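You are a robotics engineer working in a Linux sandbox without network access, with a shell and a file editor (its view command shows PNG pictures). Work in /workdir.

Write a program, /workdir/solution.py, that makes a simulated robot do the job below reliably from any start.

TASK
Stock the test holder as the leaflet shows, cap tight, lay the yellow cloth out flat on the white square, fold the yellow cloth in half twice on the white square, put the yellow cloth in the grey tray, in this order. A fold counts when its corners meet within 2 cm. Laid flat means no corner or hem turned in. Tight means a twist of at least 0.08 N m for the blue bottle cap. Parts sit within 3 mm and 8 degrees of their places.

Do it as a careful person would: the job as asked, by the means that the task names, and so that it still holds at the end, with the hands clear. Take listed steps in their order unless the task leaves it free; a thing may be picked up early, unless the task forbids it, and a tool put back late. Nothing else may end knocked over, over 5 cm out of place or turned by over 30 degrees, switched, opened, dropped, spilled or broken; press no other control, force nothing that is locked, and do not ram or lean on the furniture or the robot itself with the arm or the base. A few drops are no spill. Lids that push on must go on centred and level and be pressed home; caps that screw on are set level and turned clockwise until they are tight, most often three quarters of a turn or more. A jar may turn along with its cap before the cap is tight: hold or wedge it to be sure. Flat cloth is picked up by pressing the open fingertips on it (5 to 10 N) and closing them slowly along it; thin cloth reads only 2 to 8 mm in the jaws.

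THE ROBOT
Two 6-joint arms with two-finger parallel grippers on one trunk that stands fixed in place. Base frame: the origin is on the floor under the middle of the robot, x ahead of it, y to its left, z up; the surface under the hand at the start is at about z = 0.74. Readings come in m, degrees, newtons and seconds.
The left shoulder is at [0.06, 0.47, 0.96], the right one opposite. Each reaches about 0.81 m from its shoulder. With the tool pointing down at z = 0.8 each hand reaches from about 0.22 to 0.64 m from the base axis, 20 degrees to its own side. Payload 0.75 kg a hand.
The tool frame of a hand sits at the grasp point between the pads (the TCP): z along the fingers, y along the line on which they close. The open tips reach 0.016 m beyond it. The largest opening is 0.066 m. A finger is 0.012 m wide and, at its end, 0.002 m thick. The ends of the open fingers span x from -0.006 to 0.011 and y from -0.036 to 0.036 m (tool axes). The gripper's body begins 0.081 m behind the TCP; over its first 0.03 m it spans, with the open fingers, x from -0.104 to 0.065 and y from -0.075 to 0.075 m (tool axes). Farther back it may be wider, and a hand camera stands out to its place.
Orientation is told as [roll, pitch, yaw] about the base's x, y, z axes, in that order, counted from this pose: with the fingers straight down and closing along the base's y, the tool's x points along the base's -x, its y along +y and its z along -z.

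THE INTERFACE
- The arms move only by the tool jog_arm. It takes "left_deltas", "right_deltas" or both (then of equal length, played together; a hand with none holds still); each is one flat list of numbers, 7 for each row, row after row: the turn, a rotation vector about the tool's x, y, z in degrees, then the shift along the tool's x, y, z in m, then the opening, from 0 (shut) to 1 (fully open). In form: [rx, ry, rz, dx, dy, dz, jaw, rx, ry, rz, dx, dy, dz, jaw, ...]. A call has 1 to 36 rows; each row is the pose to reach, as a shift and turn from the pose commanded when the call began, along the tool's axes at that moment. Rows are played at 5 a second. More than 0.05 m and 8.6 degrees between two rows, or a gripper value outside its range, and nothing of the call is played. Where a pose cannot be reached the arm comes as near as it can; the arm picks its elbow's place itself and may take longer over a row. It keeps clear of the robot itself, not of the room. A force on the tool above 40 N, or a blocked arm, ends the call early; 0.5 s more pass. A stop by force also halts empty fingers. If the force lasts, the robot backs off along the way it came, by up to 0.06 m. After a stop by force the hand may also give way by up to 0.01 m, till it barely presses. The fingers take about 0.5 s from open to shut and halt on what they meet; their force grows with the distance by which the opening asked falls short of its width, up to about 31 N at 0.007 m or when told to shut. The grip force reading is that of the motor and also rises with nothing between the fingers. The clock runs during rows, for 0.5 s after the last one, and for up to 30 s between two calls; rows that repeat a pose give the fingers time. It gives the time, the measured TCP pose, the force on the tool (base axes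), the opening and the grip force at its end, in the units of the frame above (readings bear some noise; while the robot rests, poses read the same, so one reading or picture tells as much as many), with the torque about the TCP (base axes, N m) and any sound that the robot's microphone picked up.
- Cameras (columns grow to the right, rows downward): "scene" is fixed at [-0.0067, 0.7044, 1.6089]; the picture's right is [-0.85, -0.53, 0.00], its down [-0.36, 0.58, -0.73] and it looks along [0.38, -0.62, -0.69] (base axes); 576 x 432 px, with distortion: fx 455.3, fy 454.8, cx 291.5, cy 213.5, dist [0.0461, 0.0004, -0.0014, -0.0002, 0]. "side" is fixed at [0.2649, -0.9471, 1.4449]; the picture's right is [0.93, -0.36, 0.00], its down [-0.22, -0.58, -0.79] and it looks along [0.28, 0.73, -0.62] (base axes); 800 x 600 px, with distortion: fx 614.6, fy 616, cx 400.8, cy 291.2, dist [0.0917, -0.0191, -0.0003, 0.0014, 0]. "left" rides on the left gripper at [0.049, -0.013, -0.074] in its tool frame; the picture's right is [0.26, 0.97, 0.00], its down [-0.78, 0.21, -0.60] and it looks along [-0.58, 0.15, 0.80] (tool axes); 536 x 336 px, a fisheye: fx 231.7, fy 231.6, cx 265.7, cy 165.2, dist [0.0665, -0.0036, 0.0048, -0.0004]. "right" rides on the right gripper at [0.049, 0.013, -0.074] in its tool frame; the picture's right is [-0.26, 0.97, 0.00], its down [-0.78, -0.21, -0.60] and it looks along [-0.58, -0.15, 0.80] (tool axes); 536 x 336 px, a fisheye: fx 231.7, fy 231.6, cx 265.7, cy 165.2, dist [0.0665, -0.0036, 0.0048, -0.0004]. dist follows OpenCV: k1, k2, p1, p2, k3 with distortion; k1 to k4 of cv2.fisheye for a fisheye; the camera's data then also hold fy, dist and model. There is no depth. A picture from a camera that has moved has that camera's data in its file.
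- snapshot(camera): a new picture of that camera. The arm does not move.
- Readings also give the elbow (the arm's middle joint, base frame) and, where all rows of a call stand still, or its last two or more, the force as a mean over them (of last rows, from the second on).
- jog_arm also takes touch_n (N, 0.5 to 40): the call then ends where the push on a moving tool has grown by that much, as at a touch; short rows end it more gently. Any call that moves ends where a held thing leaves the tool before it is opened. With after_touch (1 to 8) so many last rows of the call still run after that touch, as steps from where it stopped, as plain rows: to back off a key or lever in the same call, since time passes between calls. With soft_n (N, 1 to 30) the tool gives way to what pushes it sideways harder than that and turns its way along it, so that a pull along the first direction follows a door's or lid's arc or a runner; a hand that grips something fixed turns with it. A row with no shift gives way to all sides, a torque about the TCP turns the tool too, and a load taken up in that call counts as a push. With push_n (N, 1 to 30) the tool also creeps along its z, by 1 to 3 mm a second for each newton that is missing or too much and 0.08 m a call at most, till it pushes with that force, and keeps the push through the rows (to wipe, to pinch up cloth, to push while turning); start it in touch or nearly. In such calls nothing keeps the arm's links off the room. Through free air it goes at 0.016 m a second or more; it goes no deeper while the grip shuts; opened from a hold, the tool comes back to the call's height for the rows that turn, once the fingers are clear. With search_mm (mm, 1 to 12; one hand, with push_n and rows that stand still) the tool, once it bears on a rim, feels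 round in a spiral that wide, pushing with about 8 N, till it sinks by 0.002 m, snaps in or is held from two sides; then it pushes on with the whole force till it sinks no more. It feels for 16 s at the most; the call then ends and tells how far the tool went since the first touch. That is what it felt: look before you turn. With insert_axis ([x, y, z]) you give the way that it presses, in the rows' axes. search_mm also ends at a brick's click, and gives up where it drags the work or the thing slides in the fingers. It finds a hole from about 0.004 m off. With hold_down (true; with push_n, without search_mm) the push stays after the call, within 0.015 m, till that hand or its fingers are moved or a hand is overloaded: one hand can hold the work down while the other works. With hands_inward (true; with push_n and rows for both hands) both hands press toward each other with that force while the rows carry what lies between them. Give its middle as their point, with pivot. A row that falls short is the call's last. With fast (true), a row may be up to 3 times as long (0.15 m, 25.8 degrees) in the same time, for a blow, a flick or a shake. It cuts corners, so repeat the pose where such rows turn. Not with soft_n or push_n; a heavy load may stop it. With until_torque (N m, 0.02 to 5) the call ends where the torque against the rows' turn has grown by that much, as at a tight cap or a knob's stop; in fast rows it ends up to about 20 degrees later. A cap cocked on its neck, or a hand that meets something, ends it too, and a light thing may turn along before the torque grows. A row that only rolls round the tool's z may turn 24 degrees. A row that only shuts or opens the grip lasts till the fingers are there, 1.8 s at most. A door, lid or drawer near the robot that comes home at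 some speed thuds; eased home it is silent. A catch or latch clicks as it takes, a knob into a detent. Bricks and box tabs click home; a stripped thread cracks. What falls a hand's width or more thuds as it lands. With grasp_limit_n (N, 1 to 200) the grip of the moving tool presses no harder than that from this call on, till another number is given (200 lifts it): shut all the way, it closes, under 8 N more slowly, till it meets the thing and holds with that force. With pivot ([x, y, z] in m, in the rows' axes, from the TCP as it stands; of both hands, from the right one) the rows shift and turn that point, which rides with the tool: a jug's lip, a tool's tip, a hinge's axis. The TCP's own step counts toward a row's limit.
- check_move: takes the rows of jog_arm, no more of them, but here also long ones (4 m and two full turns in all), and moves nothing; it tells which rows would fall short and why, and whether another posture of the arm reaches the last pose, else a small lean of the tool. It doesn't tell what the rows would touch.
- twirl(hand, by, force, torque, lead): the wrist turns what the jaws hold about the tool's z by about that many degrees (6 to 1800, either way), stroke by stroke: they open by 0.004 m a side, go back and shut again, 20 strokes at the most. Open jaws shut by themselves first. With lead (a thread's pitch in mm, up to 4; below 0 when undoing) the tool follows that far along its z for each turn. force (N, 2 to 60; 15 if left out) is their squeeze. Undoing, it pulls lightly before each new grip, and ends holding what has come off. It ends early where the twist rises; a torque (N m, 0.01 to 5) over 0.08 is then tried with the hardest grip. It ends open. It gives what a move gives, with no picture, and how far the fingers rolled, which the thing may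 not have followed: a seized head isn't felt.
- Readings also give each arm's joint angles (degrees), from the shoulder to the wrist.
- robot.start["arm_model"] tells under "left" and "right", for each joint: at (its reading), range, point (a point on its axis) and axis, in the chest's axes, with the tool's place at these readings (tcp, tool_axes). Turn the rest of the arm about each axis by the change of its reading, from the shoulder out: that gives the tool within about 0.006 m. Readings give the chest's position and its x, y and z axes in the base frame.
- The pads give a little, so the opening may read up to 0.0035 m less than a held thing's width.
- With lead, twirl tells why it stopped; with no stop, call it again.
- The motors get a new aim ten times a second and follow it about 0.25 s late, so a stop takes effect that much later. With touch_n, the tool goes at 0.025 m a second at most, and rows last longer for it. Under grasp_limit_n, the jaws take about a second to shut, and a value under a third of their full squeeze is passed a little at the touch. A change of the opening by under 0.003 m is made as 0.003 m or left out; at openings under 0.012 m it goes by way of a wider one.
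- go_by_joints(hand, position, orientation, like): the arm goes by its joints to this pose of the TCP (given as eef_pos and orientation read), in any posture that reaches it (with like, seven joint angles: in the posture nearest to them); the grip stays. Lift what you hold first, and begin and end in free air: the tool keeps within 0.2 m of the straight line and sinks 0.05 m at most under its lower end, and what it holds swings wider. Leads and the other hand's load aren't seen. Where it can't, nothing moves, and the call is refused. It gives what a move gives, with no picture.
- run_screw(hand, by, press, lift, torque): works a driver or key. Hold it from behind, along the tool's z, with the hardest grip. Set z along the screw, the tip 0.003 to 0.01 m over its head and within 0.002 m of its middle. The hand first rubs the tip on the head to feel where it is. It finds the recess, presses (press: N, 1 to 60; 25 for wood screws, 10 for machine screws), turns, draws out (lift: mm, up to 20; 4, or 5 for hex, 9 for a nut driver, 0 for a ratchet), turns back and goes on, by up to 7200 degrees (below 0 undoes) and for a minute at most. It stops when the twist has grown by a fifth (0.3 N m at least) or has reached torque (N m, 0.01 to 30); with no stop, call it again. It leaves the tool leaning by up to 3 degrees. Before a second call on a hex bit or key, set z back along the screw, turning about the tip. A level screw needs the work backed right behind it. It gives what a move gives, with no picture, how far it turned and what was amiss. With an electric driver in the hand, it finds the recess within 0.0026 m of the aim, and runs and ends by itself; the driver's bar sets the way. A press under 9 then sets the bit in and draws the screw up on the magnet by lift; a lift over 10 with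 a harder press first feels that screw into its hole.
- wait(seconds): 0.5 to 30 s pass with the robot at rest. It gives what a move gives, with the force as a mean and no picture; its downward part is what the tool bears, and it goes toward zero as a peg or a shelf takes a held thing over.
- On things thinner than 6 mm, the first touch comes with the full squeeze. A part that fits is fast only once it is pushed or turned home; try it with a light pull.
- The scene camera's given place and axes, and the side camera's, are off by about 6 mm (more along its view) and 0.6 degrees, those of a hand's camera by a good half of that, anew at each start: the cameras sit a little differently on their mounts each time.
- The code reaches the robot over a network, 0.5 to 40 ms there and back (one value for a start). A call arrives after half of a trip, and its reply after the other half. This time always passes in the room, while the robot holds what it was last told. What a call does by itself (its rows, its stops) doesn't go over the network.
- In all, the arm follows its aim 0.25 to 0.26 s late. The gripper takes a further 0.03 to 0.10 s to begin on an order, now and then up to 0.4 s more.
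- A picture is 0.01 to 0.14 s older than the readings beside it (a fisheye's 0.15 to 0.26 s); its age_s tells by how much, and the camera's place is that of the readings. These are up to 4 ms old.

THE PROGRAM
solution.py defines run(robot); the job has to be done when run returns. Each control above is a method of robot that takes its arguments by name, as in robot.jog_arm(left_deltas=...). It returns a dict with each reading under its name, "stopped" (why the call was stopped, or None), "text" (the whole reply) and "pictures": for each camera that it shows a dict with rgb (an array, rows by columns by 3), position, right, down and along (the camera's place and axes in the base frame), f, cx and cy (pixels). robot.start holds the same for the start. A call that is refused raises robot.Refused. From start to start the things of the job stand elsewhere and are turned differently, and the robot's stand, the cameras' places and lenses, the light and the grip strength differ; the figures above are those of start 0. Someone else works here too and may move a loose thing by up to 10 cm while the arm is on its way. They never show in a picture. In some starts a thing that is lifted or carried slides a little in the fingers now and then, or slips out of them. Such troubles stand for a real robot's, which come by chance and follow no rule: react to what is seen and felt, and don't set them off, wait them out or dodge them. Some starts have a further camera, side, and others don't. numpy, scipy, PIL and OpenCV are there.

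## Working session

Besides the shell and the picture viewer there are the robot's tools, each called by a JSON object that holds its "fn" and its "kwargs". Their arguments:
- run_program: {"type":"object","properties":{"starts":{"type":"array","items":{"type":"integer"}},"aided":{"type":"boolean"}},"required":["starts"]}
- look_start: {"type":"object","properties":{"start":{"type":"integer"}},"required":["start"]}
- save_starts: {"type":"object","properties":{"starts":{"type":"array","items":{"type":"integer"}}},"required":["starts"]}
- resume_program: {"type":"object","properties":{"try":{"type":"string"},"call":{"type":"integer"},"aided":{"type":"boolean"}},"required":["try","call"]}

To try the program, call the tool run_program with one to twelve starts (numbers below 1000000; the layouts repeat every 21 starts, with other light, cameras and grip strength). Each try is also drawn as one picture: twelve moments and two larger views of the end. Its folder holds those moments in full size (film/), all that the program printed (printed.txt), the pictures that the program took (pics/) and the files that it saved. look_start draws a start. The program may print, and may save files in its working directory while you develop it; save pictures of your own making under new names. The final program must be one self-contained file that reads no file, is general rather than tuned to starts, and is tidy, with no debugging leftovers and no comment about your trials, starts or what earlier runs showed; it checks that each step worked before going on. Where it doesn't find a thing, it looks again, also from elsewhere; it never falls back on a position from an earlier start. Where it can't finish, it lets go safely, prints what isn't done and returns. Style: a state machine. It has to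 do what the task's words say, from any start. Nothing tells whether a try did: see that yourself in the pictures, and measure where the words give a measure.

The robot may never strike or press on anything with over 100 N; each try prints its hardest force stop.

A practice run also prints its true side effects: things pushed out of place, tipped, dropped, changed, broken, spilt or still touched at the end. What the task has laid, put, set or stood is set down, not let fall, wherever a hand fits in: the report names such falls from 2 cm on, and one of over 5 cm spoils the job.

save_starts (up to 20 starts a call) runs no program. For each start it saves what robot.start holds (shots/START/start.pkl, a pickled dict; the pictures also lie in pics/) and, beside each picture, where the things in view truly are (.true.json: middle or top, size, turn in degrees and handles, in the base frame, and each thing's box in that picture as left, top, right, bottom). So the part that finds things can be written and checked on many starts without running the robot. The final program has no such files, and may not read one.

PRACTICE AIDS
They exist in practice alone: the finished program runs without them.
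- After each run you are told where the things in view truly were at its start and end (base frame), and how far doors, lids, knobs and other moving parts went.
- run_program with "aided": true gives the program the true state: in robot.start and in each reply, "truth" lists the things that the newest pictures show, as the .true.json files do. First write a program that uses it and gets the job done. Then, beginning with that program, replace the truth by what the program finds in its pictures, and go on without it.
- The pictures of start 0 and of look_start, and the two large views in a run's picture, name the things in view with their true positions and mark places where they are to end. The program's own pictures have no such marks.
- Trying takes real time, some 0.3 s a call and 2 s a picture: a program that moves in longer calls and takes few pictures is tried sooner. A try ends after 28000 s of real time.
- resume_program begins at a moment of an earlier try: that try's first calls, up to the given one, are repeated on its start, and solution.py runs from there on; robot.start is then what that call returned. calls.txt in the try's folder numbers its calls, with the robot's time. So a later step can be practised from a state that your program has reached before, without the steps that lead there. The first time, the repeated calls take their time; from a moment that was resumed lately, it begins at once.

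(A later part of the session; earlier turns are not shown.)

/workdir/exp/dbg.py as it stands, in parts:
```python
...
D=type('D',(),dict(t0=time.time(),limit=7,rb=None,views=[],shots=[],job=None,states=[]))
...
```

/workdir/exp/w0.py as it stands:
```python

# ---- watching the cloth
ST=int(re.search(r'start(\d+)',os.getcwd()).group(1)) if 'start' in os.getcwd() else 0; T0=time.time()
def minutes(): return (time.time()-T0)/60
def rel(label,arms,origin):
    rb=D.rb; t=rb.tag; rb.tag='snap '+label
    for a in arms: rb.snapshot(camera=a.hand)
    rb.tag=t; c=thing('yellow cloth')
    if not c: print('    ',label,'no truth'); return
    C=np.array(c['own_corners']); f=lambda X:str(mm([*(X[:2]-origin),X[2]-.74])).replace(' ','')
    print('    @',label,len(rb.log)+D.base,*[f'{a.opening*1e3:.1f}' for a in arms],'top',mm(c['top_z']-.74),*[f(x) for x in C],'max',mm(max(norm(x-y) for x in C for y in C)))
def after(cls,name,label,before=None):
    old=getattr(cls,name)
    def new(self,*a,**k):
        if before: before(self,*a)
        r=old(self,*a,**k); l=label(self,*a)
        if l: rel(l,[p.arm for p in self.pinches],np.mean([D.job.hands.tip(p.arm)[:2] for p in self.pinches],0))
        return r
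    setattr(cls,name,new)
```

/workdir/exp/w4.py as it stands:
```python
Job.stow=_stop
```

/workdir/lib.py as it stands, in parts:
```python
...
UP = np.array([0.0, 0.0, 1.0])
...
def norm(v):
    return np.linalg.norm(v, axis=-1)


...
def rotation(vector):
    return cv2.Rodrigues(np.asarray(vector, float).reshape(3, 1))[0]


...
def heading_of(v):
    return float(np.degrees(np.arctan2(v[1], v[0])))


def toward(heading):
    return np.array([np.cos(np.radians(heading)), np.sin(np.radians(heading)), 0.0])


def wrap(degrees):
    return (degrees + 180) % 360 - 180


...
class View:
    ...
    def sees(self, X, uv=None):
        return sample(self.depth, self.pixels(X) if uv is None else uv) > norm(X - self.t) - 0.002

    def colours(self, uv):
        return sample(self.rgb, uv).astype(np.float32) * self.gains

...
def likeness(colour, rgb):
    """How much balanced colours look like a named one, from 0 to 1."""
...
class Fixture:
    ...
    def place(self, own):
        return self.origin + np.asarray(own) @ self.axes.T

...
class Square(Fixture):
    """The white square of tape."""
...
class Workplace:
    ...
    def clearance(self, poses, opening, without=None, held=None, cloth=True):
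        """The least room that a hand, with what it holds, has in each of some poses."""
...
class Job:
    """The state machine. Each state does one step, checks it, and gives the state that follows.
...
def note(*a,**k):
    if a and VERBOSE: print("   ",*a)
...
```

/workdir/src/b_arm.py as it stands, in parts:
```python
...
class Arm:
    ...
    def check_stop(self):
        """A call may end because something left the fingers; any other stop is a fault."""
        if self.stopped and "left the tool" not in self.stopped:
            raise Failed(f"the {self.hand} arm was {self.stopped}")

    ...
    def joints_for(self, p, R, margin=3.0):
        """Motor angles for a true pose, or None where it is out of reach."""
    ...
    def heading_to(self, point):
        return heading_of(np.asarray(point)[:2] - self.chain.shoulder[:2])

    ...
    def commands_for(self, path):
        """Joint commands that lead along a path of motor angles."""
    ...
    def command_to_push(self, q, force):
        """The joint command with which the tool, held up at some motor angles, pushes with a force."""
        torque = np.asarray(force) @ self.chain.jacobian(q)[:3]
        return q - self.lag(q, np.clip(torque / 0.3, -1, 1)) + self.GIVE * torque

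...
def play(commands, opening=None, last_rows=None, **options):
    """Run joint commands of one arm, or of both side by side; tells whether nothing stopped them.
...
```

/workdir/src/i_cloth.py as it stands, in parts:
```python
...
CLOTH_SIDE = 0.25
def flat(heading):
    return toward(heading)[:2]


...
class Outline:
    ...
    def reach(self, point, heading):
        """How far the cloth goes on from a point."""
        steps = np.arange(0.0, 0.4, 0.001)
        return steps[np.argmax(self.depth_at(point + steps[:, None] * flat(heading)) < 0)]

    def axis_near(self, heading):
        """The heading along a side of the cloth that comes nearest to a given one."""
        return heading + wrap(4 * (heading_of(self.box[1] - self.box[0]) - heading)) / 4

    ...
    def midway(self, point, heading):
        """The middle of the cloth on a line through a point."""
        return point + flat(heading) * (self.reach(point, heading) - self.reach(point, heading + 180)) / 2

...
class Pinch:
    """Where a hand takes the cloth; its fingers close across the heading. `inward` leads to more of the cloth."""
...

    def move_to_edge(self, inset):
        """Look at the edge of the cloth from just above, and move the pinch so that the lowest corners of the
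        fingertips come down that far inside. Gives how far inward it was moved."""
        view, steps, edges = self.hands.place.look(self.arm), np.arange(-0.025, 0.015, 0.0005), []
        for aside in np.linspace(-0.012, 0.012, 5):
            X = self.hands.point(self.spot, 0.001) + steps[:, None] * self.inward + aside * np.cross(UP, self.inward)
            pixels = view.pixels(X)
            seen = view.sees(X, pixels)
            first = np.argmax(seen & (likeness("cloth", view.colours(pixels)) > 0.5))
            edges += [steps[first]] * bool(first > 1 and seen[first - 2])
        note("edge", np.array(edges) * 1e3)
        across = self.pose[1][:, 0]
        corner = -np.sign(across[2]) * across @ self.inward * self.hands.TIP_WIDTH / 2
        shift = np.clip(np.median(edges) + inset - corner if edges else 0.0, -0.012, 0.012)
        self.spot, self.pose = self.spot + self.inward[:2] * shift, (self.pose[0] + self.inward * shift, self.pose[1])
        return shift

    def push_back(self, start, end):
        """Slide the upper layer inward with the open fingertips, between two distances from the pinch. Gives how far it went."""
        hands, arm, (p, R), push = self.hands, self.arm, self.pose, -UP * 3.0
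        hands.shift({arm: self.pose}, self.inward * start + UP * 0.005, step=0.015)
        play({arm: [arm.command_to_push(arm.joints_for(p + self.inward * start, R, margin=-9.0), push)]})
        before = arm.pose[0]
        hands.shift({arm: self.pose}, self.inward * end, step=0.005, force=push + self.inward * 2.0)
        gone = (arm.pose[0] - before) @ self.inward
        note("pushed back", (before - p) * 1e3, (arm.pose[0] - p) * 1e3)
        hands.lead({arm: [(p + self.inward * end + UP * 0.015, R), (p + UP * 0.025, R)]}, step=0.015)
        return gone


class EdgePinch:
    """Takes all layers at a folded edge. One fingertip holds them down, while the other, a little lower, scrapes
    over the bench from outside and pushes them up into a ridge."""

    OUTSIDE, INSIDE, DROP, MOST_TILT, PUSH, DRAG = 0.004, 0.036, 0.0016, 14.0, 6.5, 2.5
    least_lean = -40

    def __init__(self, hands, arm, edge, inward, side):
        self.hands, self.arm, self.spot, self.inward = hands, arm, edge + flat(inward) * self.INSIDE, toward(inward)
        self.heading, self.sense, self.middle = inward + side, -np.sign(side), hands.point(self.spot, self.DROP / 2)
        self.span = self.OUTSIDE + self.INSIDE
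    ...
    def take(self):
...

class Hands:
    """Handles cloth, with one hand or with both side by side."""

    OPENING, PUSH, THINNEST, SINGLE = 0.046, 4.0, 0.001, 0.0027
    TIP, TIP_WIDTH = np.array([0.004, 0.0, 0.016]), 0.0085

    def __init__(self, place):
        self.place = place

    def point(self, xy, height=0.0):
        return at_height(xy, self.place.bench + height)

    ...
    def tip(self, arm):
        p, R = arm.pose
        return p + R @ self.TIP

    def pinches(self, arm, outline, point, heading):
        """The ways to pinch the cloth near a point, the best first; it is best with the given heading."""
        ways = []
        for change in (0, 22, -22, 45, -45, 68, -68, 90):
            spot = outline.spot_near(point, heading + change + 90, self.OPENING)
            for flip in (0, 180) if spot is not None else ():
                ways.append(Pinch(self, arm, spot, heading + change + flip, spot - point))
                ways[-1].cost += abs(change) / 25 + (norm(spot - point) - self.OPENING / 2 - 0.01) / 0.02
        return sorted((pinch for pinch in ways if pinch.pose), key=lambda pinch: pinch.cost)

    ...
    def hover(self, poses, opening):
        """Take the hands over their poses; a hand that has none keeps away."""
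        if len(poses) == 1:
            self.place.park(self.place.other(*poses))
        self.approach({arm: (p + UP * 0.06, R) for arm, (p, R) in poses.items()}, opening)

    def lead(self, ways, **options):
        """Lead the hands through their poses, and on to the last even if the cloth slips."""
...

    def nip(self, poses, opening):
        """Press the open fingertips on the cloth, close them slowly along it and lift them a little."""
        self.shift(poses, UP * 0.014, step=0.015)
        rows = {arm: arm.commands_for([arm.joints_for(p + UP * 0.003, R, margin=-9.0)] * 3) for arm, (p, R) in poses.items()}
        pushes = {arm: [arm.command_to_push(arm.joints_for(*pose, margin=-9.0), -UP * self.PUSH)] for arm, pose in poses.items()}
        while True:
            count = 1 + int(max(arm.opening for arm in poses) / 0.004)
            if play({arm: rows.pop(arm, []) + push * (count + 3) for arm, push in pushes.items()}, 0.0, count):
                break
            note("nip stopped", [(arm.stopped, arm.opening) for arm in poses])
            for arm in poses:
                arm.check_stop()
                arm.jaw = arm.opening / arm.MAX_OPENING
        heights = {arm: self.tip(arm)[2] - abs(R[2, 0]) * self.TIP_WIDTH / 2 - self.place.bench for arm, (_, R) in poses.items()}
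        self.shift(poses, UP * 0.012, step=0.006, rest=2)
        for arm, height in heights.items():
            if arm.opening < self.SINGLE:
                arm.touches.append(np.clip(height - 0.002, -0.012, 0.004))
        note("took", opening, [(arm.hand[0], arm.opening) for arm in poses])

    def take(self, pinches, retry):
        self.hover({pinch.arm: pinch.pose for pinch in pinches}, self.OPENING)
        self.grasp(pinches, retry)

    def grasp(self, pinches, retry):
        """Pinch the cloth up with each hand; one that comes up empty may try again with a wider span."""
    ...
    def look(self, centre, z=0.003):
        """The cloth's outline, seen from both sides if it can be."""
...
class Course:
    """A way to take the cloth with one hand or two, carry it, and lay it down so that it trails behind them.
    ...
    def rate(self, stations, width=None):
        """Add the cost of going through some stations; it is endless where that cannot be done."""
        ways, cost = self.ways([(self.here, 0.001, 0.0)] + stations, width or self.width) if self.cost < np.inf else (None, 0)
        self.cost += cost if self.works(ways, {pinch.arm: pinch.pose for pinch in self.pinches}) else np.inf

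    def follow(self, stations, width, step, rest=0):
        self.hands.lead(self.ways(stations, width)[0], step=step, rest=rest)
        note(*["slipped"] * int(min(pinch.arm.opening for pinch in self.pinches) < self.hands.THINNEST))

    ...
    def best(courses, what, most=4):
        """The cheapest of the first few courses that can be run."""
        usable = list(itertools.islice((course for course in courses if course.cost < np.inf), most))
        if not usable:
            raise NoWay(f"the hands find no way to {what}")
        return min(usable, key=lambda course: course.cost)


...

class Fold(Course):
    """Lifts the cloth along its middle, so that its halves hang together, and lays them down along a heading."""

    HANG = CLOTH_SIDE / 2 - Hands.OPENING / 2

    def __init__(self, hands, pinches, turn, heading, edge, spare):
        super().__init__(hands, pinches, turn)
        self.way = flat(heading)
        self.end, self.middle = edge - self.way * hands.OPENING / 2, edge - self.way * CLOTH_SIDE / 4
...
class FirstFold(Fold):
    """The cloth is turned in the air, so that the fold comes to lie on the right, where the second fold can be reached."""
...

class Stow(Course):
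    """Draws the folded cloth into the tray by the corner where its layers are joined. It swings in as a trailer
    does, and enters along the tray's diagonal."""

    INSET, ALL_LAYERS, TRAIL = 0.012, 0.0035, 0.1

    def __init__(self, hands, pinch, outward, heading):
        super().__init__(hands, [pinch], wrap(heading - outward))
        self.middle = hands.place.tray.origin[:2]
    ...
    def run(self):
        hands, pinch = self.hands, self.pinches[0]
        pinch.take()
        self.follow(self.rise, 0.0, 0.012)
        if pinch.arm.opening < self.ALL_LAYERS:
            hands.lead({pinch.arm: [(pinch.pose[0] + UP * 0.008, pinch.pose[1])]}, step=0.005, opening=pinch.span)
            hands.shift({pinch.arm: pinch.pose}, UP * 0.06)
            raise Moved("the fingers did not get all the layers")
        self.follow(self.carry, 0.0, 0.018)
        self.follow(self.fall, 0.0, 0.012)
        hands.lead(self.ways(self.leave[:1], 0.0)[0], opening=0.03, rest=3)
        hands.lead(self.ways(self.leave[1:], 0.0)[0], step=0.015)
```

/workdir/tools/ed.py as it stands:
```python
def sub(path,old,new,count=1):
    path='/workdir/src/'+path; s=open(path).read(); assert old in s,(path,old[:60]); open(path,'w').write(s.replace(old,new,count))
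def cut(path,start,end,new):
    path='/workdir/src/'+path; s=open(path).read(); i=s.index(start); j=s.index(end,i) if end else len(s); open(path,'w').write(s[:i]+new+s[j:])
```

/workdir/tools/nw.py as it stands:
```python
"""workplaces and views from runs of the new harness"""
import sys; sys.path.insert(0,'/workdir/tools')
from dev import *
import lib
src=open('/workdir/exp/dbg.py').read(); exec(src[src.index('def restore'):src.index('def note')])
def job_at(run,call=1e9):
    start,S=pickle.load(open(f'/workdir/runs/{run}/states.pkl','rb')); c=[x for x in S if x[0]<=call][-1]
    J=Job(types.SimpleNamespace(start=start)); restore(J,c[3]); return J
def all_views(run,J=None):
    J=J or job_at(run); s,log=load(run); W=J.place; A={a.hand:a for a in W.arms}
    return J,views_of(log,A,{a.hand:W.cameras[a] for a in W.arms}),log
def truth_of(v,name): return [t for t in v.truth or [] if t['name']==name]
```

```bash
cd /workdir; sed -n 262,284p src/i_cloth.py; cat exp/dbg.py | head -120; cat tools/ed.py; cat /tmp/fe.py
```

```text
                    self.place.travel(arm, poses[arm], opening=opening)
                return
            except Blocked:
                if attempt == 3:
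                    raise
                if attempt > 0:
                    self.place.park_both()

    def hover(self, poses, opening):
        """Take the hands over their poses; a hand that has none keeps away."""
        if len(poses) == 1:
            self.place.park(self.place.other(*poses))
        self.approach({arm: (p + UP * 0.06, R) for arm, (p, R) in poses.items()}, opening)

    def lead(self, ways, **options):
        """Lead the hands through their poses, and on to the last even if the cloth slips."""
        while not move(ways, **options):
            for arm in ways:
                arm.check_stop()
            arm, way = next(iter(ways.items()))
            nearest = int(np.argmin([norm(p - arm.pose[0]) for p, _ in way]))
            note("lead stopped", arm.stopped, [(a.opening, a.squeeze) for a in ways])
            ways = {arm: way[nearest:] for arm, way in ways.items()}


# ---- dev harness
import pickle, traceback, os, re, sys, time
np.set_printoptions(precision=3,suppress=True,linewidth=190,legacy='1.25') if int(np.__version__.split('.')[0])>1 else np.set_printoptions(precision=3,suppress=True,linewidth=190)
class Rec:
    def __init__(s,robot):
        s._r=robot; s.start=robot.start; s.Refused=robot.Refused; s.log=[]; s.tag=''; s.things={}; s.t=0; s.see(robot.start)
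    def see(s,r):
        s.t=r.get('t',s.t)
        if r.get('truth') and r.get('pictures'): s.truth=r['truth']
    def __getattr__(s,name):
        if name=='truth': return None
        f=getattr(s._r,name)
        def call(**kw):
            if time.time()-D.t0>60*D.limit: print('TIME LIMIT'); raise KeyboardInterrupt
            try: r=f(**kw)
            except s.Refused as e:
                s.log.append((name,kw,{'refused':str(e)},s.tag)); raise
            q=dict(r); q['pictures']={c:{k:(cv2.imencode('.png',v)[1] if k=='rgb' else v) for k,v in p.items()} for c,p in r.get('pictures',{}).items()}
            if name!='snapshot' and not q['pictures']: q.pop('truth',None)
            s.see(r); s.log.append((name,kw,q,s.tag)); return r
        return call
    def save(s): pickle.dump((s.start,s.log),open('log.pkl','wb'))
D=type('D',(),dict(t0=time.time(),limit=7,rb=None,views=[],shots=[],job=None,states=[]))
def thing(name):
    r=[t for t in D.rb.truth or [] if t['name']==name]
    return r[0] if r else None
def mm(x): return (np.array(x)*1e3).round().astype(int).tolist()
def cloth_truth():
    c=thing('yellow cloth')
    if not c: return None
    C=np.array(c['own_corners']); d=sorted(norm(C[i]-C[j]) for i in range(4) for j in range(i)); e=sorted(norm((C[i]-C[j])[:2]) for i in range(4) for j in range(i))
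    return 'open',c['lies_open'],'top',mm(c['top_z']-.74),'d3',mm(d),'dxy',mm(e),'z',mm(C[:,2]-.74)
def snapshot_job(job):
    """all that is needed to go on from here in a resumed run"""
    W=job.place; b=lambda x:(x.shape.name,x.foot,x.axis)
    return dict(x=W.estimate.x,cov=W.estimate.cov,bench=W.bench,clutter=W.clutter.astype(np.float16),heap=W.heap.astype(np.float16),bare=W.bare,fix=[(k.origin,k.axes) for k in (W.holder,W.tray,W.square)],
        loose=[b(x) for x in W.loose],seated=[W.goals.index(g) for g in W.seated],jaws=[a.jaw for a in W.arms],touches=[list(a.touches) for a in W.arms],commands=[(a.command,a.astray) for a in W.arms],tried=list(job.spreading.tried),sp={k:v for k,v in job.spreading.__dict__.items() if isinstance(v,(int,bool,str))},
        job={k:getattr(job,k) for k in ('cap_tight','stowed','folds','surveys','misses','cloth_looks','cloth_at')})
def restore(job,c):
    W=job.place; W.estimate.x,W.estimate.cov=c['x'],c['cov']; W.calibrated=True
    for a in W.arms: a.offsets=W.estimate[a.hand+' joints']
    for a,t in zip(W.arms,c.get('touches',[[],[]])): a.touches=list(t)
    W.bench,W.clutter,W.heap,W.bare=c['bench'],c['clutter'].astype(float),c['heap'].astype(float),c['bare']
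    W.holder,W.tray,W.square=[k(*v) for k,v in zip((Holder,Tray,Square),c['fix'])]
    W.loose=[Body({s.name:s for s in GRIP_HEIGHT}[n],f_,a_) for n,f_,a_ in c['loose']]
    W.goals=W.holder.stock(); W.seated=[W.goals[k] for k in c['seated']]
    job.__dict__.update(c['job']); job.spreading=Spreading(job.hands); job.spreading.tried=list(c['tried']); job.spreading.__dict__.update(c.get('sp',{}))
def note(*a,views=None,state=None,fault=None,survey=None,carry=None,course=None,outline=None,job=None,snap=None):
    rb=D.rb
    if a: print('     ',*a)
    if views: D.views=views
    if state:
        rb.tag=state.__name__; J=state.__self__
        if rb.tag in ('choose_part','inspect_cloth','survey') and J.spreading:
            D.states.append((len(rb.log)+D.base,round(rb.t,1),rb.tag,snapshot_job(J)))
    if fault: print('FAULT',len(rb.log)+D.base,[(a.hand[0],a.stopped[:70]) for a in D.job.place.arms if a.stopped]); (isinstance(fault,Failed) or traceback.print_exc(file=sys.stdout))
    if fault and not isinstance(fault,Failed): raise KeyboardInterrupt
    if survey:
        W=survey.place; print(len(rb.log)+D.base,rb.t,'SURVEY bench',round(W.bench,4),'sq',mm(W.square.origin[:2]),'aim',mm(survey.spreading.aim),'tray',mm(W.tray.origin[:2]),'seated',len(W.seated),' '.join(f"{b.shape.name}{mm(b.middle)}{round(angle_between(b.axis,UP)) or ''}" for b in W.loose).replace(', ',','))
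    if carry:
        T=carry.transfer; print(len(rb.log)+D.base,rb.t,T.part.shape.name,T.arm.hand,mm(T.part.middle),'direct' if T.target is D.job.goal else mm(T.target.middle),'lean',[round(angle_between(x[1][:,2],-UP)) for x in (T.pick,T.place)],'askew',round(abs(90-angle_between(T.part.axis,T.pick[1][:,1]))))
    if course:
        C=course; print('  ',type(C).__name__,round(C.cost,1),[(p.arm.hand[0],mm(p.spot),round(wrap(p.heading))) for p in C.pinches],'turn',round(C.turn),'way',getattr(C,'way',''))
        if D.shots: D.shots[-1]['marks']+=[(p.spot,p.heading) for p in C.pinches]
    if snap: t=rb.tag; rb.tag='snap'; rb.snapshot(camera=snap.hand); rb.tag=t
    if outline:
        O=outline; a=O.axis_near(0); W=job.place
        print(len(rb.log)+D.base,rb.t,'CLOTH',O.folds(False),round(O.share,2),'' if O.whole else 'PART',mm(O.centre),round(a),mm(O.widths(a)),mm(O.widths(a+90)),'gaps',mm(O.gaps),'sq',mm(np.abs(W.square.own(at_height(O.box,0))[:,:2]).max()),'tray',mm(np.abs(W.tray.own(at_height(O.box,0))[:,:2]).max()),'\n    true',*cloth_truth() or '')
        g=CLOTH_GRID; tot=np.zeros(g.shape+(3,)); w=np.zeros(g.shape)
        for v in D.views:
            seen,rgb=g.look(v,W.bench+.003); k=(0.3/norm(at_height(g.xy[seen],.74)-v.t))**8; tot[seen]+=rgb*k[:,None]; w[seen]+=k
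        D.shots.append(dict(im=np.clip(tot/(w[...,None]+1e-9),0,255).astype(np.uint8),border=O.border,centre=O.centre,area=O.share,true=thing('yellow cloth'),call=len(rb.log)+D.base,marks=[],mask=O.mask))
    if state and os.path.exists('/workdir/exp/stop.txt'):
        try: stop=eval(open('/workdir/exp/stop.txt').read() or 'False',dict(globals(),J=state.__self__,S=state.__name__,t=rb.t))
        except Exception: stop=False
        if stop: print('STOPPED'); raise KeyboardInterrupt
def run(robot):
    sys.stdout=open('out.txt','w',buffering=1); D.rb=rb=Rec(robot); D.base=0; st=int(re.search(r'start(\d+)',os.getcwd()).group(1))
    try:
        if robot.start['t']>1:
            import glob
            for f in sorted(glob.glob(f'/workdir/runs/*_start{st}/states.pkl'),reverse=True):
                start,S=pickle.load(open(f,'rb')); m=[x for x in S if abs(x[1]-robot.start['t'])<0.06]
                if m: break
            D.base,_,name,c=m[0]; rb.start=start; D.job=job=Job(rb); restore(job,c); r=rb.wait(seconds=0.5)
            for a,j,(cmd,astray) in zip(job.place.arms,c['jaws'],c['commands']): a.read(r); a.jaw,a.command,a.astray=j,cmd,astray
            print('RESUMED',f,name); first=getattr(job,name); survey=job.survey
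            def once():
                del job.survey
                if "EXP" not in globals(): return first
                try: return EXP(job)
                except Exception: traceback.print_exc(file=sys.stdout)
            once.__self__=job; job.survey=once
        else: D.job=job=Job(rb)
        job.run()
    except BaseException: traceback.print_exc(file=sys.stdout,limit=0 if isinstance(sys.exc_info()[1],KeyboardInterrupt) else None)
    finally:
        print('END',len(rb.log)+D.base,rb.t); rb.save(); pickle.dump(D.shots,open('shots.pkl','wb')); pickle.dump((dict(rb.start),D.states),open('states.pkl','wb'))
def sub(path,old,new,count=1):
    path='/workdir/src/'+path; s=open(path).read(); assert old in s,(path,old[:60]); open(path,'w').write(s.replace(old,new,count))
def cut(path,start,end,new):
    path='/workdir/src/'+path; s=open(path).read(); i=s.index(start); j=s.index(end,i) if end else len(s); open(path,'w').write(s[:i]+new+s[j:])
import sys; sys.path.insert(0,'/workdir/tools')
from nw import *
import lib
def synth(c,sx,sy,ang=0):
    O=Outline.__new__(Outline); d=(CLOTH_GRID.xy-c)@np.array([flat(ang),flat(ang+90)]).T
    O.mask=(np.abs(d[...,0])<sx/2)&(np.abs(d[...,1])<sy/2); O.whole=True; O.measure(); return O
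def desc(C,sts):
    out=[]
    for st in sts:
        w=C.ways([st],C.width)[0]
        out.append(' '.join(f"{a.hand[0]}{(H.tip.__func__ and (p+R@H.TIP)[:2]*1e3).round().astype(int)}l{round(angle_between(R[:,2],-UP))}h{round(heading_of(R[:,2]))}" for a,[(p,R)] in w.items()))
    return ' | '.join(out)
for run in sys.argv[1:]:
    J=job_at(run); W=J.place; H=J.hands; W.heap[:]=0; W.loose=[]
    print('==',run,'sq',W.square.origin[:2].round(3),'aim',J.spreading.aim.round(3),'tray',W.tray.origin[:2].round(3),round(heading_of(W.tray.axes[:,0])))
    try:
        t=time.time(); F=FirstFold.plan(H,synth(J.spreading.aim,.258,.258)); print(' F1',round(F.cost,1),round(time.time()-t,1),[round(wrap(p.heading)) for p in F.pinches],'over',round((W.square.origin[1]-.15-(F.end[1]-.023))*1e3),desc(F,[F.rise[-1],F.leave[1]]))
        t=time.time(); G=SecondFold.plan(H,synth(F.middle+[0,.003],.258,.134)); print(' F2',round(G.cost,1),round(time.time()-t,1),desc(G,[(G.here,0,0),G.rise[-1],G.leave[1]]))
        t=time.time(); S=Stow.plan(H,synth(G.middle,.132,.134)); print(' S',round(S.cost,1),round(time.time()-t,1),round(S.pinches[0].heading),'end facing',round(-45+S.turn*S.fall[0][2]),[(x[0]*1e3).round().astype(int).tolist() for x in S.carry[::2]],desc(S,[S.rise[0],S.leave[0]]))
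    except NoWay as e: print('  ',e)
```

```bash
cd /workdir; cp -r src /tmp/src_061; cat > /tmp/e1.py <<'EOF'
import sys; sys.path.insert(0,'/workdir/tools')
from ed import *
f='i_cloth.py'
cut(f,'    def move_to_edge(self, inset):','class Hands:','''    def move_to_edge(self, inset):
        """Look at the edge of the cloth from just above, and move the pinch so that the lowest corners of the
        fingertips come down that far inside."""
        edge, across = self.hands.edge(self.hands.place.look(self.arm), self.spot, self.inward, 0.025), self.pose[1][:, 0]
        corner = -np.sign(across[2]) * across @ self.inward * self.hands.TIP_WIDTH / 2
        shift = self.inward * (0.0 if edge is None else np.clip(edge + inset - corner, -0.012, 0.012))
        self.spot, self.pose = self.spot + shift[:2], (self.pose[0] + shift, self.pose[1])


class EdgePinch:
    """Takes all layers at an edge. One fingertip holds them down, while the other, a little lower, scrapes
    over the bench from outside and pushes them up into a ridge."""

    OUTSIDE, INSIDE, DROP, MOST_TILT, PUSH, DRAG = 0.005, 0.036, 0.0018, 14.0, 6.5, 4.0

    def __init__(self, hands, arm, edge, inward, side, least_lean=-40):
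        self.hands, self.arm, self.least_lean = hands, arm, least_lean
        self.spot, self.inward, self.span = edge + flat(inward) * self.INSIDE, toward(inward), self.OUTSIDE + self.INSIDE
        self.heading, self.sense = inward + side, -np.sign(side)
        self.cost, self.shut = hands.pose(arm, self.middle, self.heading, True, least_lean, self.tilt_at(0.0))
        if self.shut and (arm.joints_for(*self.pose, margin=1.0) is None
                          or hands.place.clearance([self.pose], self.span, cloth=False)[0] < 0.004):
            self.cost, self.shut = np.inf, None

    @property
    def middle(self):
        return self.hands.point(self.spot, self.DROP / 2)

    @property
    def pose(self):
        return self.shut and self.pose_at(self.span)

    def tilt_at(self, opening):
        return self.sense * min(np.degrees(np.arctan2(self.DROP, opening + 0.002)), self.MOST_TILT)

    def pose_at(self, opening):
        (p, R), T = self.shut, rotation(toward(self.heading) * np.radians(self.tilt_at(opening) - self.tilt_at(0.0)))
        return self.middle + T @ (p - self.middle) - self.inward * opening / 2, T @ R

    def push_at(self, opening, drag):
        return self.arm.command_to_push(self.arm.joints_for(*self.pose_at(opening), margin=-9.0), self.inward * drag - UP * self.PUSH)

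    def shift(self, vector):
        self.spot, self.shut = self.spot + vector[:2], (self.shut[0] + vector, self.shut[1])

    def move_to_edge(self, outward, inset):
        """Look from just above, and move the pinch to the edge, at some distance from the corner that lies in a direction."""
        view, hem = self.hands.place.look(self.arm), self.spot - self.inward[:2] * self.INSIDE
        side = self.hands.edge(view, hem + self.inward[:2] * 0.02 + outward[:2] * inset, -outward, 0.015)
        self.shift(-outward * (side or 0.0))
        self.shift(self.inward * (self.hands.edge(view, hem - outward[:2] * (0.004 + (side or 0.0)), self.inward, 0.015) or 0.0))


''')
sub(f,'''    def pinches(self, arm, outline, point, heading):''','''    def edge(self, view, point, inward, reach):
        """How far inward from a point a picture shows the cloth to begin, or None if no edge shows within reach."""
        steps, edges = np.arange(-reach, reach, 0.0005), []
        for aside in np.linspace(-0.008, 0.008, 5):
            X = self.point(point, 0.001) + steps[:, None] * inward + aside * np.cross(UP, inward)
            pixels = view.pixels(X)
            seen = view.sees(X, pixels)
            first = np.argmax(seen & (likeness("cloth", view.colours(pixels)) > 0.5))
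            edges += [steps[first]] * bool(first > 1 and seen[first - 2])
        note("edge", np.array(edges) * 1e3)
        return np.median(edges) if edges else None

    def pinches(self, arm, outline, point, heading):''')
cut(f,'    def nip(self, poses, opening):','    def take(self, pinches, retry):','''    def close_on(self, poses, pushes):
        """Come down on the cloth and close the fingers slowly. `pushes` gives an arm's commands for some openings."""
        self.shift(poses, UP * 0.014, step=0.015)
        rows = {arm: arm.commands_for([arm.joints_for(p + UP * 0.003, R, margin=-9.0)] * 3) + pushes(arm, [arm.opening]) * 3
                for arm, (p, R) in poses.items()}
        while True:
            count = 1 + int(max(arm.opening for arm in poses) / 0.004)
            if play({arm: rows.pop(arm, []) + pushes(arm, np.r_[np.linspace(arm.opening, 0.0, count)[1:], 0.0]) for arm in poses}, 0.0, count):
                return
            note("closing stopped", [(arm.stopped, arm.opening) for arm in poses])
            for arm in poses:
                arm.check_stop()
                arm.jaw = arm.opening / arm.MAX_OPENING

    def nip(self, poses, opening):
        """Press the open fingertips on the cloth, close them along it and lift them a little."""
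        self.close_on(poses, lambda arm, openings: [arm.command_to_push(arm.joints_for(*poses[arm], margin=-9.0), -UP * self.PUSH)] * len(openings))
        heights = {arm: self.tip(arm)[2] - abs(R[2, 0]) * self.TIP_WIDTH / 2 - self.place.bench for arm, (_, R) in poses.items()}
        self.shift(poses, UP * 0.012, step=0.006, rest=2)
        for arm, height in heights.items():
            if arm.opening < self.SINGLE:
                arm.touches.append(np.clip(height - 0.002, -0.012, 0.004))
        note("took", opening, [(arm.hand[0], arm.opening) for arm in poses])

    def scrape(self, pinches):
        """Take the cloth by its edge, and lift it a little."""
        of = {pinch.arm: pinch for pinch in pinches}
        self.close_on({arm: pinch.pose for arm, pinch in of.items()},
                      lambda arm, openings: [of[arm].push_at(opening, EdgePinch.DRAG * (opening < arm.opening)) for opening in openings])
        note("shut", *[(self.tip(arm) - self.point(pinch.spot)) * 1e3 for arm, pinch in of.items()])
        self.shift({arm: pinch.shut for arm, pinch in of.items()}, UP * 0.012, step=0.006, rest=2)
        note("scraped", [(arm.hand[0], arm.opening) for arm in of])

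''')
cut(f,'class Fold(Course):','class Stow(Course):','''class FirstFold(Course):
    """Lifts the cloth along its middle, so that its halves hang together, turns it in the air and lays it down
    toward the right, where the fold can then be reached."""

    HANG = CLOTH_SIDE / 2 - Hands.OPENING / 2
    INSET, SPREAD, SHIFT = 0.0045, 0.004, -0.003

    def __init__(self, hands, pinches, turn, edge, spare):
        super().__init__(hands, pinches, turn)
        self.way = flat(-90)
        self.end, self.middle = edge - self.way * hands.OPENING / 2, edge - self.way * CLOTH_SIDE / 4
        start, shares = self.end - self.way * (self.HANG + spare), np.linspace(0, 1, 2 + int(abs(turn) / 20))
        self.rise = [(self.here, 0.03, 0.0)] + [(self.here + (start - self.here) * share, self.HANG + 0.045, share) for share in shares]
        self.fall = [(start + self.way * 0.005, self.HANG + 0.025, 1.0), (self.end - self.way * 0.02, 0.024, 1.0), (self.end, 0.01, 1.0)]
        self.leave = [(self.end + self.way * ahead, height, 1.0) for ahead, height in ((0.01, 0.01), (0.024, 0.01), (0.024, 0.06))]
        self.rate(self.rise + self.fall + self.leave)

    def is_level(self, pinch, height, share):
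        """A hand that draws the cloth toward its shoulder may lean that way."""
        return height < 0.035 and (share == 0 or self.way @ flat(pinch.arm.heading_to(self.end)) > -0.6)

    @classmethod
    def plan(cls, hands, outline):
        (x, y), along, choices = hands.place.square.origin[:2], outline.axis_near(0), []
        for arm, side, flips, least_lean in zip(hands.place.arms, (along + 90, along - 90), ((180, 0), (180,)), (-40, 32)):
            spot = outline.midway(outline.centre + flat(side) * (outline.reach(outline.centre, side) - 0.025), along) + flat(along) * cls.SHIFT
            spot = spot + flat(side) * (outline.reach(spot, side) - 0.008)
            choices.append([Pinch(hands, arm, spot, side + change + flip, -flat(side), least_lean) for change in (0, 8, -8, 16, -16) for flip in flips])
            for pinch in choices[-1]:
                pinch.cost += abs(wrap(2 * (pinch.heading - side))) / 24
        pairs = sorted(itertools.product(*choices), key=lambda pair: pair[0].cost + pair[1].cost)[:4]
        ideal = np.clip(0.05, y - Square.HALF + 0.008, y)
        return cls.best((cls(hands, pair, -90 - along, np.array([min(x - 0.005, 0.465), ideal - over]), spare)
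                         for over, spare in ((0.0, 0.06), (-0.012, 0.06), (-0.022, 0.06), (0.0, 0.04), (0.01, 0.04), (0.01, 0.025), (0.02, 0.025), (0.03, 0.02))
                         for pair in pairs), "fold the cloth", 1)

    def run(self):
        hands, poses = self.hands, {pinch.arm: pinch.pose for pinch in self.pinches}
        hands.hover(poses, hands.OPENING)
        hands.shift(poses, UP * 0.025)
        for pinch in self.pinches:
            pinch.move_to_edge(self.INSET)
        hands.grasp(self.pinches, retry=False)
        width = norm(self.pinches[0].spot - self.pinches[1].spot) + self.SPREAD
        self.follow(self.rise, width, 0.02, rest=3)
        self.follow(self.fall, width, 0.018)
        hands.lead(self.ways(self.leave[:1], width)[0], opening=0.02)
        hands.lead(self.ways(self.leave[1:], width)[0], step=0.012)


class SecondFold(Course):
    """Lifts the strip by its near end till it hangs, lays its lower half down away from the robot, and comes back
    with the upper half. The end that is held is never turned over, so it falls flat."""

    INSETS, SPREAD, BOTH_LAYERS = (0.012, 0.018), 0.002, 0.0032
    HANG, SPARE, SHORT, RELEASE = CLOTH_SIDE - EdgePinch.INSIDE, 0.035, 0.004, 0.014

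    def __init__(self, hands, pinches, turn, hem):
        super().__init__(hands, pinches, turn)
        self.middle, way = hem + [CLOTH_SIDE / 4, 0.0], flat(0)
        start = hem - way * self.SPARE
        self.rise = [(self.here, 0.03, 0.0), (self.here, 0.12, 0.5), (start, self.HANG + 0.035, 1.0)]
        self.fall = [(start + way * 0.005, self.HANG + 0.015, 1.0), (hem + way * 0.15, 0.072, 1.0)]
        self.come_back_to(hem, 0.0)
        self.rate(self.rise + self.fall + self.back + self.leave)

    def is_level(self, pinch, height, share):
        return True

    def come_back_to(self, hem, heading):
        """Set the stations that bring the held end over the free one."""
        self.way, share = flat(heading), 1 + heading / self.turn
        end = hem + self.way * (EdgePinch.INSIDE - self.SHORT)
        self.back = [(hem + self.way * 0.09, 0.068, share), (end + self.way * 0.014, 0.04, share), (end, self.RELEASE, share)]
        self.leave = [(end - self.way * 0.022, self.RELEASE, share), (end - self.way * 0.022, 0.07, share)]

    @classmethod
    def plan(cls, hands, outline):
        along, choices = outline.axis_near(0), []
        for arm, side, inset, ways in zip(hands.place.arms, (along + 90, along - 90), cls.INSETS, (((90, -40), (-90, 16)), ((90, 40), (90, 48)))):
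            spot = outline.centre + flat(along + 180) * (outline.reach(outline.centre, along + 180) - 0.025)
            spot = spot + flat(side) * (outline.reach(spot, side) - inset)
            edge = spot + flat(along + 180) * outline.reach(spot, along + 180)
            choices.append([EdgePinch(hands, arm, edge, along, *way) for way in ways])
        pairs = sorted(itertools.product(*choices), key=lambda pair: pair[0].cost + pair[1].cost)
        near = hands.place.square.origin[0] - Square.HALF
        return cls.best((cls(hands, pair, -along or 0.01, np.array([near + inside, (pair[0].spot[1] + pair[1].spot[1]) / 2]))
                         for inside in (0.03, 0.015) for pair in pairs if pair[0].pose and pair[1].pose), "fold the cloth again", 1)

    def free_end(self, width):
        """Where the point between the hands has to go for the corners to meet, and the heading of the lower half."""
        hands, hem, corners = self.hands, self.middle - [CLOTH_SIDE / 4, 0.0], []
        for pinch, inset, side in zip(self.pinches, self.INSETS, (toward(90), toward(-90))):
            view, spot = hands.place.look(pinch.arm), hem + side[:2] * 0.035
            spot = spot + flat(0) * (hands.edge(view, spot, toward(0), 0.05) or 0.0)
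            spot = spot + side[:2] * (0.028 - inset - (hands.edge(view, spot + side[:2] * 0.028 + flat(0) * 0.018, -side, 0.03) or 0.0))
            corners.append(spot + flat(0) * (hands.edge(view, spot, toward(0), 0.015) or 0.0))
        heading = np.clip(heading_of(corners[0] - corners[1]) - 90, -12, 12)
        note("free end", corners[0] * 1e3, corners[1] * 1e3, heading, hem * 1e3)
        return corners[0] + flat(heading - 90) * width / 2, heading

    def run(self):
        hands, poses = self.hands, {pinch.arm: pinch.pose for pinch in self.pinches}
        hands.hover(poses, self.pinches[0].span)
        hands.shift(poses, UP * 0.025)
        for pinch, inset, sense in zip(self.pinches, self.INSETS, (1, -1)):
            pinch.move_to_edge(sense * np.cross(UP, pinch.inward), inset)
        hands.scrape(self.pinches)
        width = norm(self.pinches[0].spot - self.pinches[1].spot) + self.SPREAD
        self.follow(self.rise, width, 0.022, rest=4)
        self.follow(self.fall, width, 0.018, rest=2)
        self.come_back_to(*self.free_end(width))
        self.follow(self.back, width, 0.012)
        hands.lead(self.ways(self.leave[:1], width)[0], step=0.005, opening=0.044)
        hands.lead(self.ways(self.leave[1:], width)[0], step=0.015)


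''')
sub(f,'''        pinch.take()
        self.follow(self.rise, 0.0, 0.012)
''','''        hands.hover({pinch.arm: pinch.pose}, pinch.span)
        hands.scrape(self.pinches)
''')
EOF
python3 /tmp/e1.py
cat > exp/w2.py <<'EOF'
D.limit=12
Stow.ALL_LAYERS=0.001
def _follow(self,st,width,step,rest=0):
    arms=[p.arm for p in self.pinches]; O=np.zeros(2)
    if st is self.rise:
        Course.follow(self,st[:1],width,step); rel('low',arms,self.here); Course.follow(self,st[1:],width,step,rest); rel('hang',arms,st[-1][0])
    else: Course.follow(self,st,width,step,rest); rel('down' if st is self.fall else 'back',arms,st[-1][0])
FirstFold.follow=SecondFold.follow=_follow
def tagged(cls,name):
    old=getattr(cls,name)
    def new(self,*a):
        t=D.rb.tag; D.rb.tag='snap edge'; r=old(self,*a); D.rb.tag=t; return r
    setattr(cls,name,new)
tagged(Pinch,'move_to_edge'); tagged(EdgePinch,'move_to_edge')
after(Stow,'follow',lambda s,st,*a:'carried' if st is s.carry else 'rise' if st is s.rise else None)
def _stop(self): print('SPREAD'); return None
_stop.__name__='spread'; Job.spread=_stop
def _check(self): print('STOWED',minutes()); return None
_check.__name__='check_holder'; Job.check_holder=_check
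def _choose(self): return self.inspect_cloth
_choose.__name__='choose_part'; Job.choose_part=_choose; Job.stocked=property(lambda s:bool(s.place.goals))
EOF
python3 tools/build.py dev exp/w0.py exp/w2.py exp/w4.py; sed -i 's/\[(G.here,0,0),G.rise\[-1\],G.leave\[1\]\]/[(G.here,0,0),G.rise[-1],G.fall[-1],G.leave[0]]/' /tmp/fe.py; python3 /tmp/fe.py 045_start0 045_start2 045_start1 045_start15 045_start11 048_start38
```

```text
== 045_start0 sq [0.48 0.04] aim [0.48 0.04] tray [ 0.4  -0.49] 9
 F1 2.8 1.3 [90, 90] over -150 l[587 228]l16h-25 r[343 228]l52h68 | l[587  42]l39h0 r[343  42]l33h61
 F2 3.0 0.6 l[370 164]l11h-90 r[370  58]l41h90 | l[325 164]l14h-90 r[325  58]l42h90 | l[510 164]l11h-90 r[510  58]l45h90 | l[370 164]l13h-90 r[370  58]l41h90
 S 2.2 0.4 90 end facing -119 [[461, 14], [474, -81], [480, -186], [473, -294], [449, -400], [402, -495]] r[454  56]l29h90 | r[ 363 -543]l1h16
== 045_start2 sq [0.49 0.1 ] aim [0.49 0.09] tray [ 0.42 -0.45] 6
 F1 2.9 1.4 [90, 90] over -103 l[587 235]l16h-24 r[343 235]l54h68 | l[587  49]l37h0 r[343  49]l33h61
 F2 3.2 0.6 l[370 172]l15h-90 r[370  66]l41h90 | l[338 172]l14h-90 r[338  66]l42h90 | l[523 172]l9h-90 r[523  66]l55h90 | l[383 172]l15h-90 r[383  66]l41h90
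 S 2.1 0.4 80 end facing -120 [[474, 29], [489, -63], [497, -163], [494, -265], [471, -364], [423, -453]] r[467  70]l33h80 | r[ 382 -499]l5h5
== 045_start1 sq [0.44 0.28] aim [0.42 0.26] tray [ 0.36 -0.23] 1
 F1 4.8 6.0 [-90, 82] over 12 l[556 273]l16h-22 r[312 273]l60h71 | l[556 122]l15h0 r[312 122]l33h67
 F2 3.1 0.9 l[340 244]l9h-90 r[340 138]l41h90 | l[269 244]l14h-90 r[269 138]l42h90 | l[454 244]l9h-90 r[454 138]l55h90 | l[314 244]l7h-90 r[314 138]l41h90
 S 2.4 0.3 80 end facing -124 [[406, 104], [422, 30], [433, -39], [431, -105], [408, -171], [357, -237]] r[399 142]l37h80 | r[ 313 -277]l1h-179
== 045_start15 sq [0.43 0.29] aim [0.41 0.27] tray [ 0.37 -0.24] -6
 F1 4.9 5.5 [-90, 82] over 12 l[550 277]l16h-21 r[306 277]l62h72 | l[550 126]l15h0 r[306 126]l33h68
 F2 3.1 1.0 l[334 248]l5h-90 r[334 142]l41h90 | l[263 248]l14h-90 r[263 142]l42h90 | l[448 248]l9h-90 r[448 142]l53h90 | l[308 248]l3h-90 r[308 142]l41h90
 S 2.4 0.3 80 end facing -127 [[401, 107], [419, 30], [434, -45], [436, -116], [415, -184], [362, -246]] r[393 146]l37h80 | r[ 314 -280]l1h-2
== 045_start11 sq [0.44 0.19] aim [0.44 0.19] tray [ 0.36 -0.34] 2
 F1 2.7 1.0 [90, 90] over -8 l[553 235]l16h-25 r[309 235]l52h71 | l[553  49]l27h0 r[309  49]l33h64
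 F2 3.0 0.4 l[338 172]l11h-90 r[338  66]l41h90 | l[281 172]l14h-90 r[281  66]l42h90 | l[466 172]l11h-90 r[466  66]l41h90 | l[326 172]l11h-90 r[326  66]l41h90
 S 1.6 0.3 90 end facing -124 [[417, 25], [432, -52], [440, -128], [435, -202], [410, -274], [359, -345]] r[410  64]l21h90 | r[ 315 -386]l1h-169
== 048_start38 sq [0.43 0.1 ] aim [0.43 0.09] tray [ 0.34 -0.45] -1
 F1 2.9 1.0 [90, 90] over -103 l[545 235]l16h-26 r[301 235]l50h71 | l[545  49]l25h0 r[301  49]l33h65
 F2 3.4 0.4 l[330 172]l5h-90 r[330  66]l41h90 | l[273 172]l14h-90 r[273  66]l42h90 | l[458 172]l11h-90 r[458  66]l41h90 | l[318 172]l5h-90 r[318  66]l41h90
 S 1.7 0.3 90 end facing -125 [[409, 22], [422, -72], [428, -174], [420, -278], [392, -375], [336, -460]] r[402  64]l19h90 | r[ 291 -501]l7h-170
```

{"fn": "resume_program", "kwargs": {"try": "055_start38", "call": 235, "aided": true}}

```text
start 38: the program ran to its end; ended at 460 s after 55 calls; force stops 0; side effects: none; picture: runs/062_start38/film.png
truly, at the start (base frame, m): cleaner bottle middle [0.572, -0.107, 0.776], turned 79.0 degrees; black loupe middle [0.518, -0.3, 0.755], turned -3.0 degrees; orange brush middle [0.579, -0.196, 0.745], turned -164.0 degrees; green test cell middle [0.571, -0.294, 0.765], turned 42.0 degrees; green test cell middle [0.657, -0.187, 0.765], turned -159.0 degrees; green test cell middle [0.662, -0.395, 0.765], turned -113.0 degrees; blue bottle cap middle [0.62, -0.387, 0.747], turned -159.0 degrees; yellow cloth middle [0.33, -0.18, 0.76], its own corners [[0.309, -0.111, 0.741], [0.261, -0.184, 0.741], [0.305, -0.255, 0.741], [0.412, -0.165, 0.74]], 26% lying open; white square top [0.435, 0.09, 0.74], turned -90.0 degrees; grey tray top [0.341, -0.456, 0.743], turned -91.0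 degrees; grey tray middle [0.341, -0.456, 0.751], turned -91.0 degrees; green safe speaker middle [0.347, -0.586, 0.756], turned -90.0 degrees; silver power switch middle [0.305, -0.586, 0.757], turned -90.0 degrees; green safe speaker middle [0.347, -0.622, 0.756], turned -90.0 degrees; silver power switch middle [0.305, -0.622, 0.757], turned -90.0 degrees; white parts board middle [0.325, -0.64, 0.747], turned -90.0 degrees
truly, at the end (base frame, m): cleaner bottle middle [0.572, -0.107, 0.776], turned 79.0 degrees; black loupe middle [0.518, -0.3, 0.755], turned -3.0 degrees; orange brush middle [0.579, -0.196, 0.745], turned -164.0 degrees; green test cell middle [0.571, -0.294, 0.765], turned 42.0 degrees; green test cell middle [0.657, -0.187, 0.765], turned -159.0 degrees; green test cell middle [0.662, -0.395, 0.765], turned -113.0 degrees; blue bottle cap middle [0.62, -0.387, 0.747], turned -159.0 degrees; yellow cloth middle [0.357, 0.095, 0.748], its own corners [[0.295, 0.153, 0.741], [0.303, 0.144, 0.754], [0.303, 0.141, 0.753], [0.285, 0.132, 0.741]], 25% lying open; white square top [0.435, 0.09, 0.74], turned -90.0 degrees; grey tray top [0.341, -0.456, 0.743], turned -91.0 degrees; blue t-shirt middle [0.505, 0.417, 0.757], its own corners (two of the hem, then the upper outer ends) [[0.349, 0.239, 0.767], [0.602, 0.361, 0.796], [0.644, 0.41, 0.799], [0.304, 0.541, 0.744]], the middle of its top edge [0.587, 0.537, 0.757], 30% lying open
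```

```bash
cd /workdir; cat runs/062_start38/out.txt; cat tools/sn.py | head -40; python3 tools/sn.py 062_start38 5 lr 0:20 0.1
```

```text
RESUMED /workdir/runs/055_start38/states.pkl inspect_cloth
250 398.3 CLOTH 1 0.53  [425, 123] 0 [265, 261, 263] [129, 127, 127] gaps [4, 7, 2, 4] sq 135 tray 642 
    true open 0.52 top 7 d3 [7, 8, 250, 256, 257, 263] dxy [6, 7, 250, 256, 257, 263] z [5, 3, 1, 3]
   SecondFold 3.3 [('l', [329, 173], 90), ('r', [331, 74], 90)] turn 0 way [1. 0.]
      edge [-1.5 -1.  -1.5 -1.5 -1.5]
      edge [0. 0. 0. 0. 0.]
      edge [ 6.   7.5  8.5  9.5 10. ]
      edge [-1.  -1.  -0.5 -0.5 -0.5]
      shut [-4.253 -2.471  1.037] [-13.56    4.833   6.303]
      scraped [('l', 0.0025), ('r', 0.0019)]
    @ low 263 2.5 1.9 top 48 [220,57,3] [9,43,48] [8,47,38] [226,46,5] max 221
    @ hang 266 2.5 1.9 top 264 [0,19,15] [7,46,262] [6,49,252] [7,6,11] max 254
    @ down 269 2.5 1.7 top 92 [-163,28,1] [8,42,92] [7,45,81] [-172,6,1] max 205
      edge [-24.  -24.  -14.   20.5]
      edge [27.5 27.  26.5 26.5 26. ]
      edge [-6.  -4.  -4.5 -5.  -4.5]
      edge [-24.]
      edge []
      edge []
      free end [284.565 148.127] [284.065  78.627] -0.41219274140232187 [308.065 123.627]
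    @ back 276 2.5 1.7 top 33 [-21,51,1] [10,41,33] [9,46,23] [-30,29,1] max 53
290 459.6 CLOTH None 0.25  [352, 101] 7 [132, 124, 118] [122, 128, 139] gaps [18, 20, 7, 8] sq 152 tray 632 
    true open 0.25 top 33 d3 [3, 18, 19, 23, 23, 25] dxy [3, 12, 14, 20, 22, 23] z [1, 14, 13, 1]
SPREAD
END 290 459.6
"""sn.py run cols cam [a:b] [zoom]: the snapshots tagged snap, centred on the left fingertips"""
import sys; sys.path.insert(0,'/workdir/tools')
from nw import *
run,cols,cams=sys.argv[1],int(sys.argv[2]),sys.argv[3]; half=float(sys.argv[5]) if len(sys.argv)>5 else 0.06
s,log=pickle.load(open(f'/workdir/runs/{run}/log.pkl','rb')); ims=[];L=[]; W=int(min(440,1760/cols)); H=W*3//4; who=sys.argv[6] if len(sys.argv)>6 else 'left'
sn=[(k,kw,r,tag) for k,(nm,kw,r,tag) in enumerate(log) if nm=='snapshot' and tag.startswith('snap') and kw['camera'][0] in cams]
for k,kw,r,tag in eval(f'sn[{sys.argv[4] if len(sys.argv)>4 else ":"}]'):
    p=r['pictures'][kw['camera']]; im=cv2.imdecode(p['rgb'],1)[...,::-1]; who=kw["camera"] if len(sys.argv)<=6 else who; q=[x[2] for x in log[:k+1] if who+'_eef_pos' in x[2]][-1]
    c=np.array(q[who+'_eef_pos'])+from_angles(q[who+'_orientation'])[:,2]*0.016
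    X=(c-p['position'])@np.stack([p['right'],p['down'],p['along']],1); u,v=Lens(p).pixels(X); h=half/norm(X)*p['f']; z=W/2/h
    im=cv2.warpAffine(im,np.array([[z,0,W/2-z*u],[0,z,H/2-z*v]]),(W,H),flags=cv2.INTER_CUBIC)
    ims.append(np.ascontiguousarray(im)); L.append(f"{k+1} {kw['camera'][0]} {tag[5:]}")
mont(ims,cols,'/workdir/view/b.png',labels=L)
```

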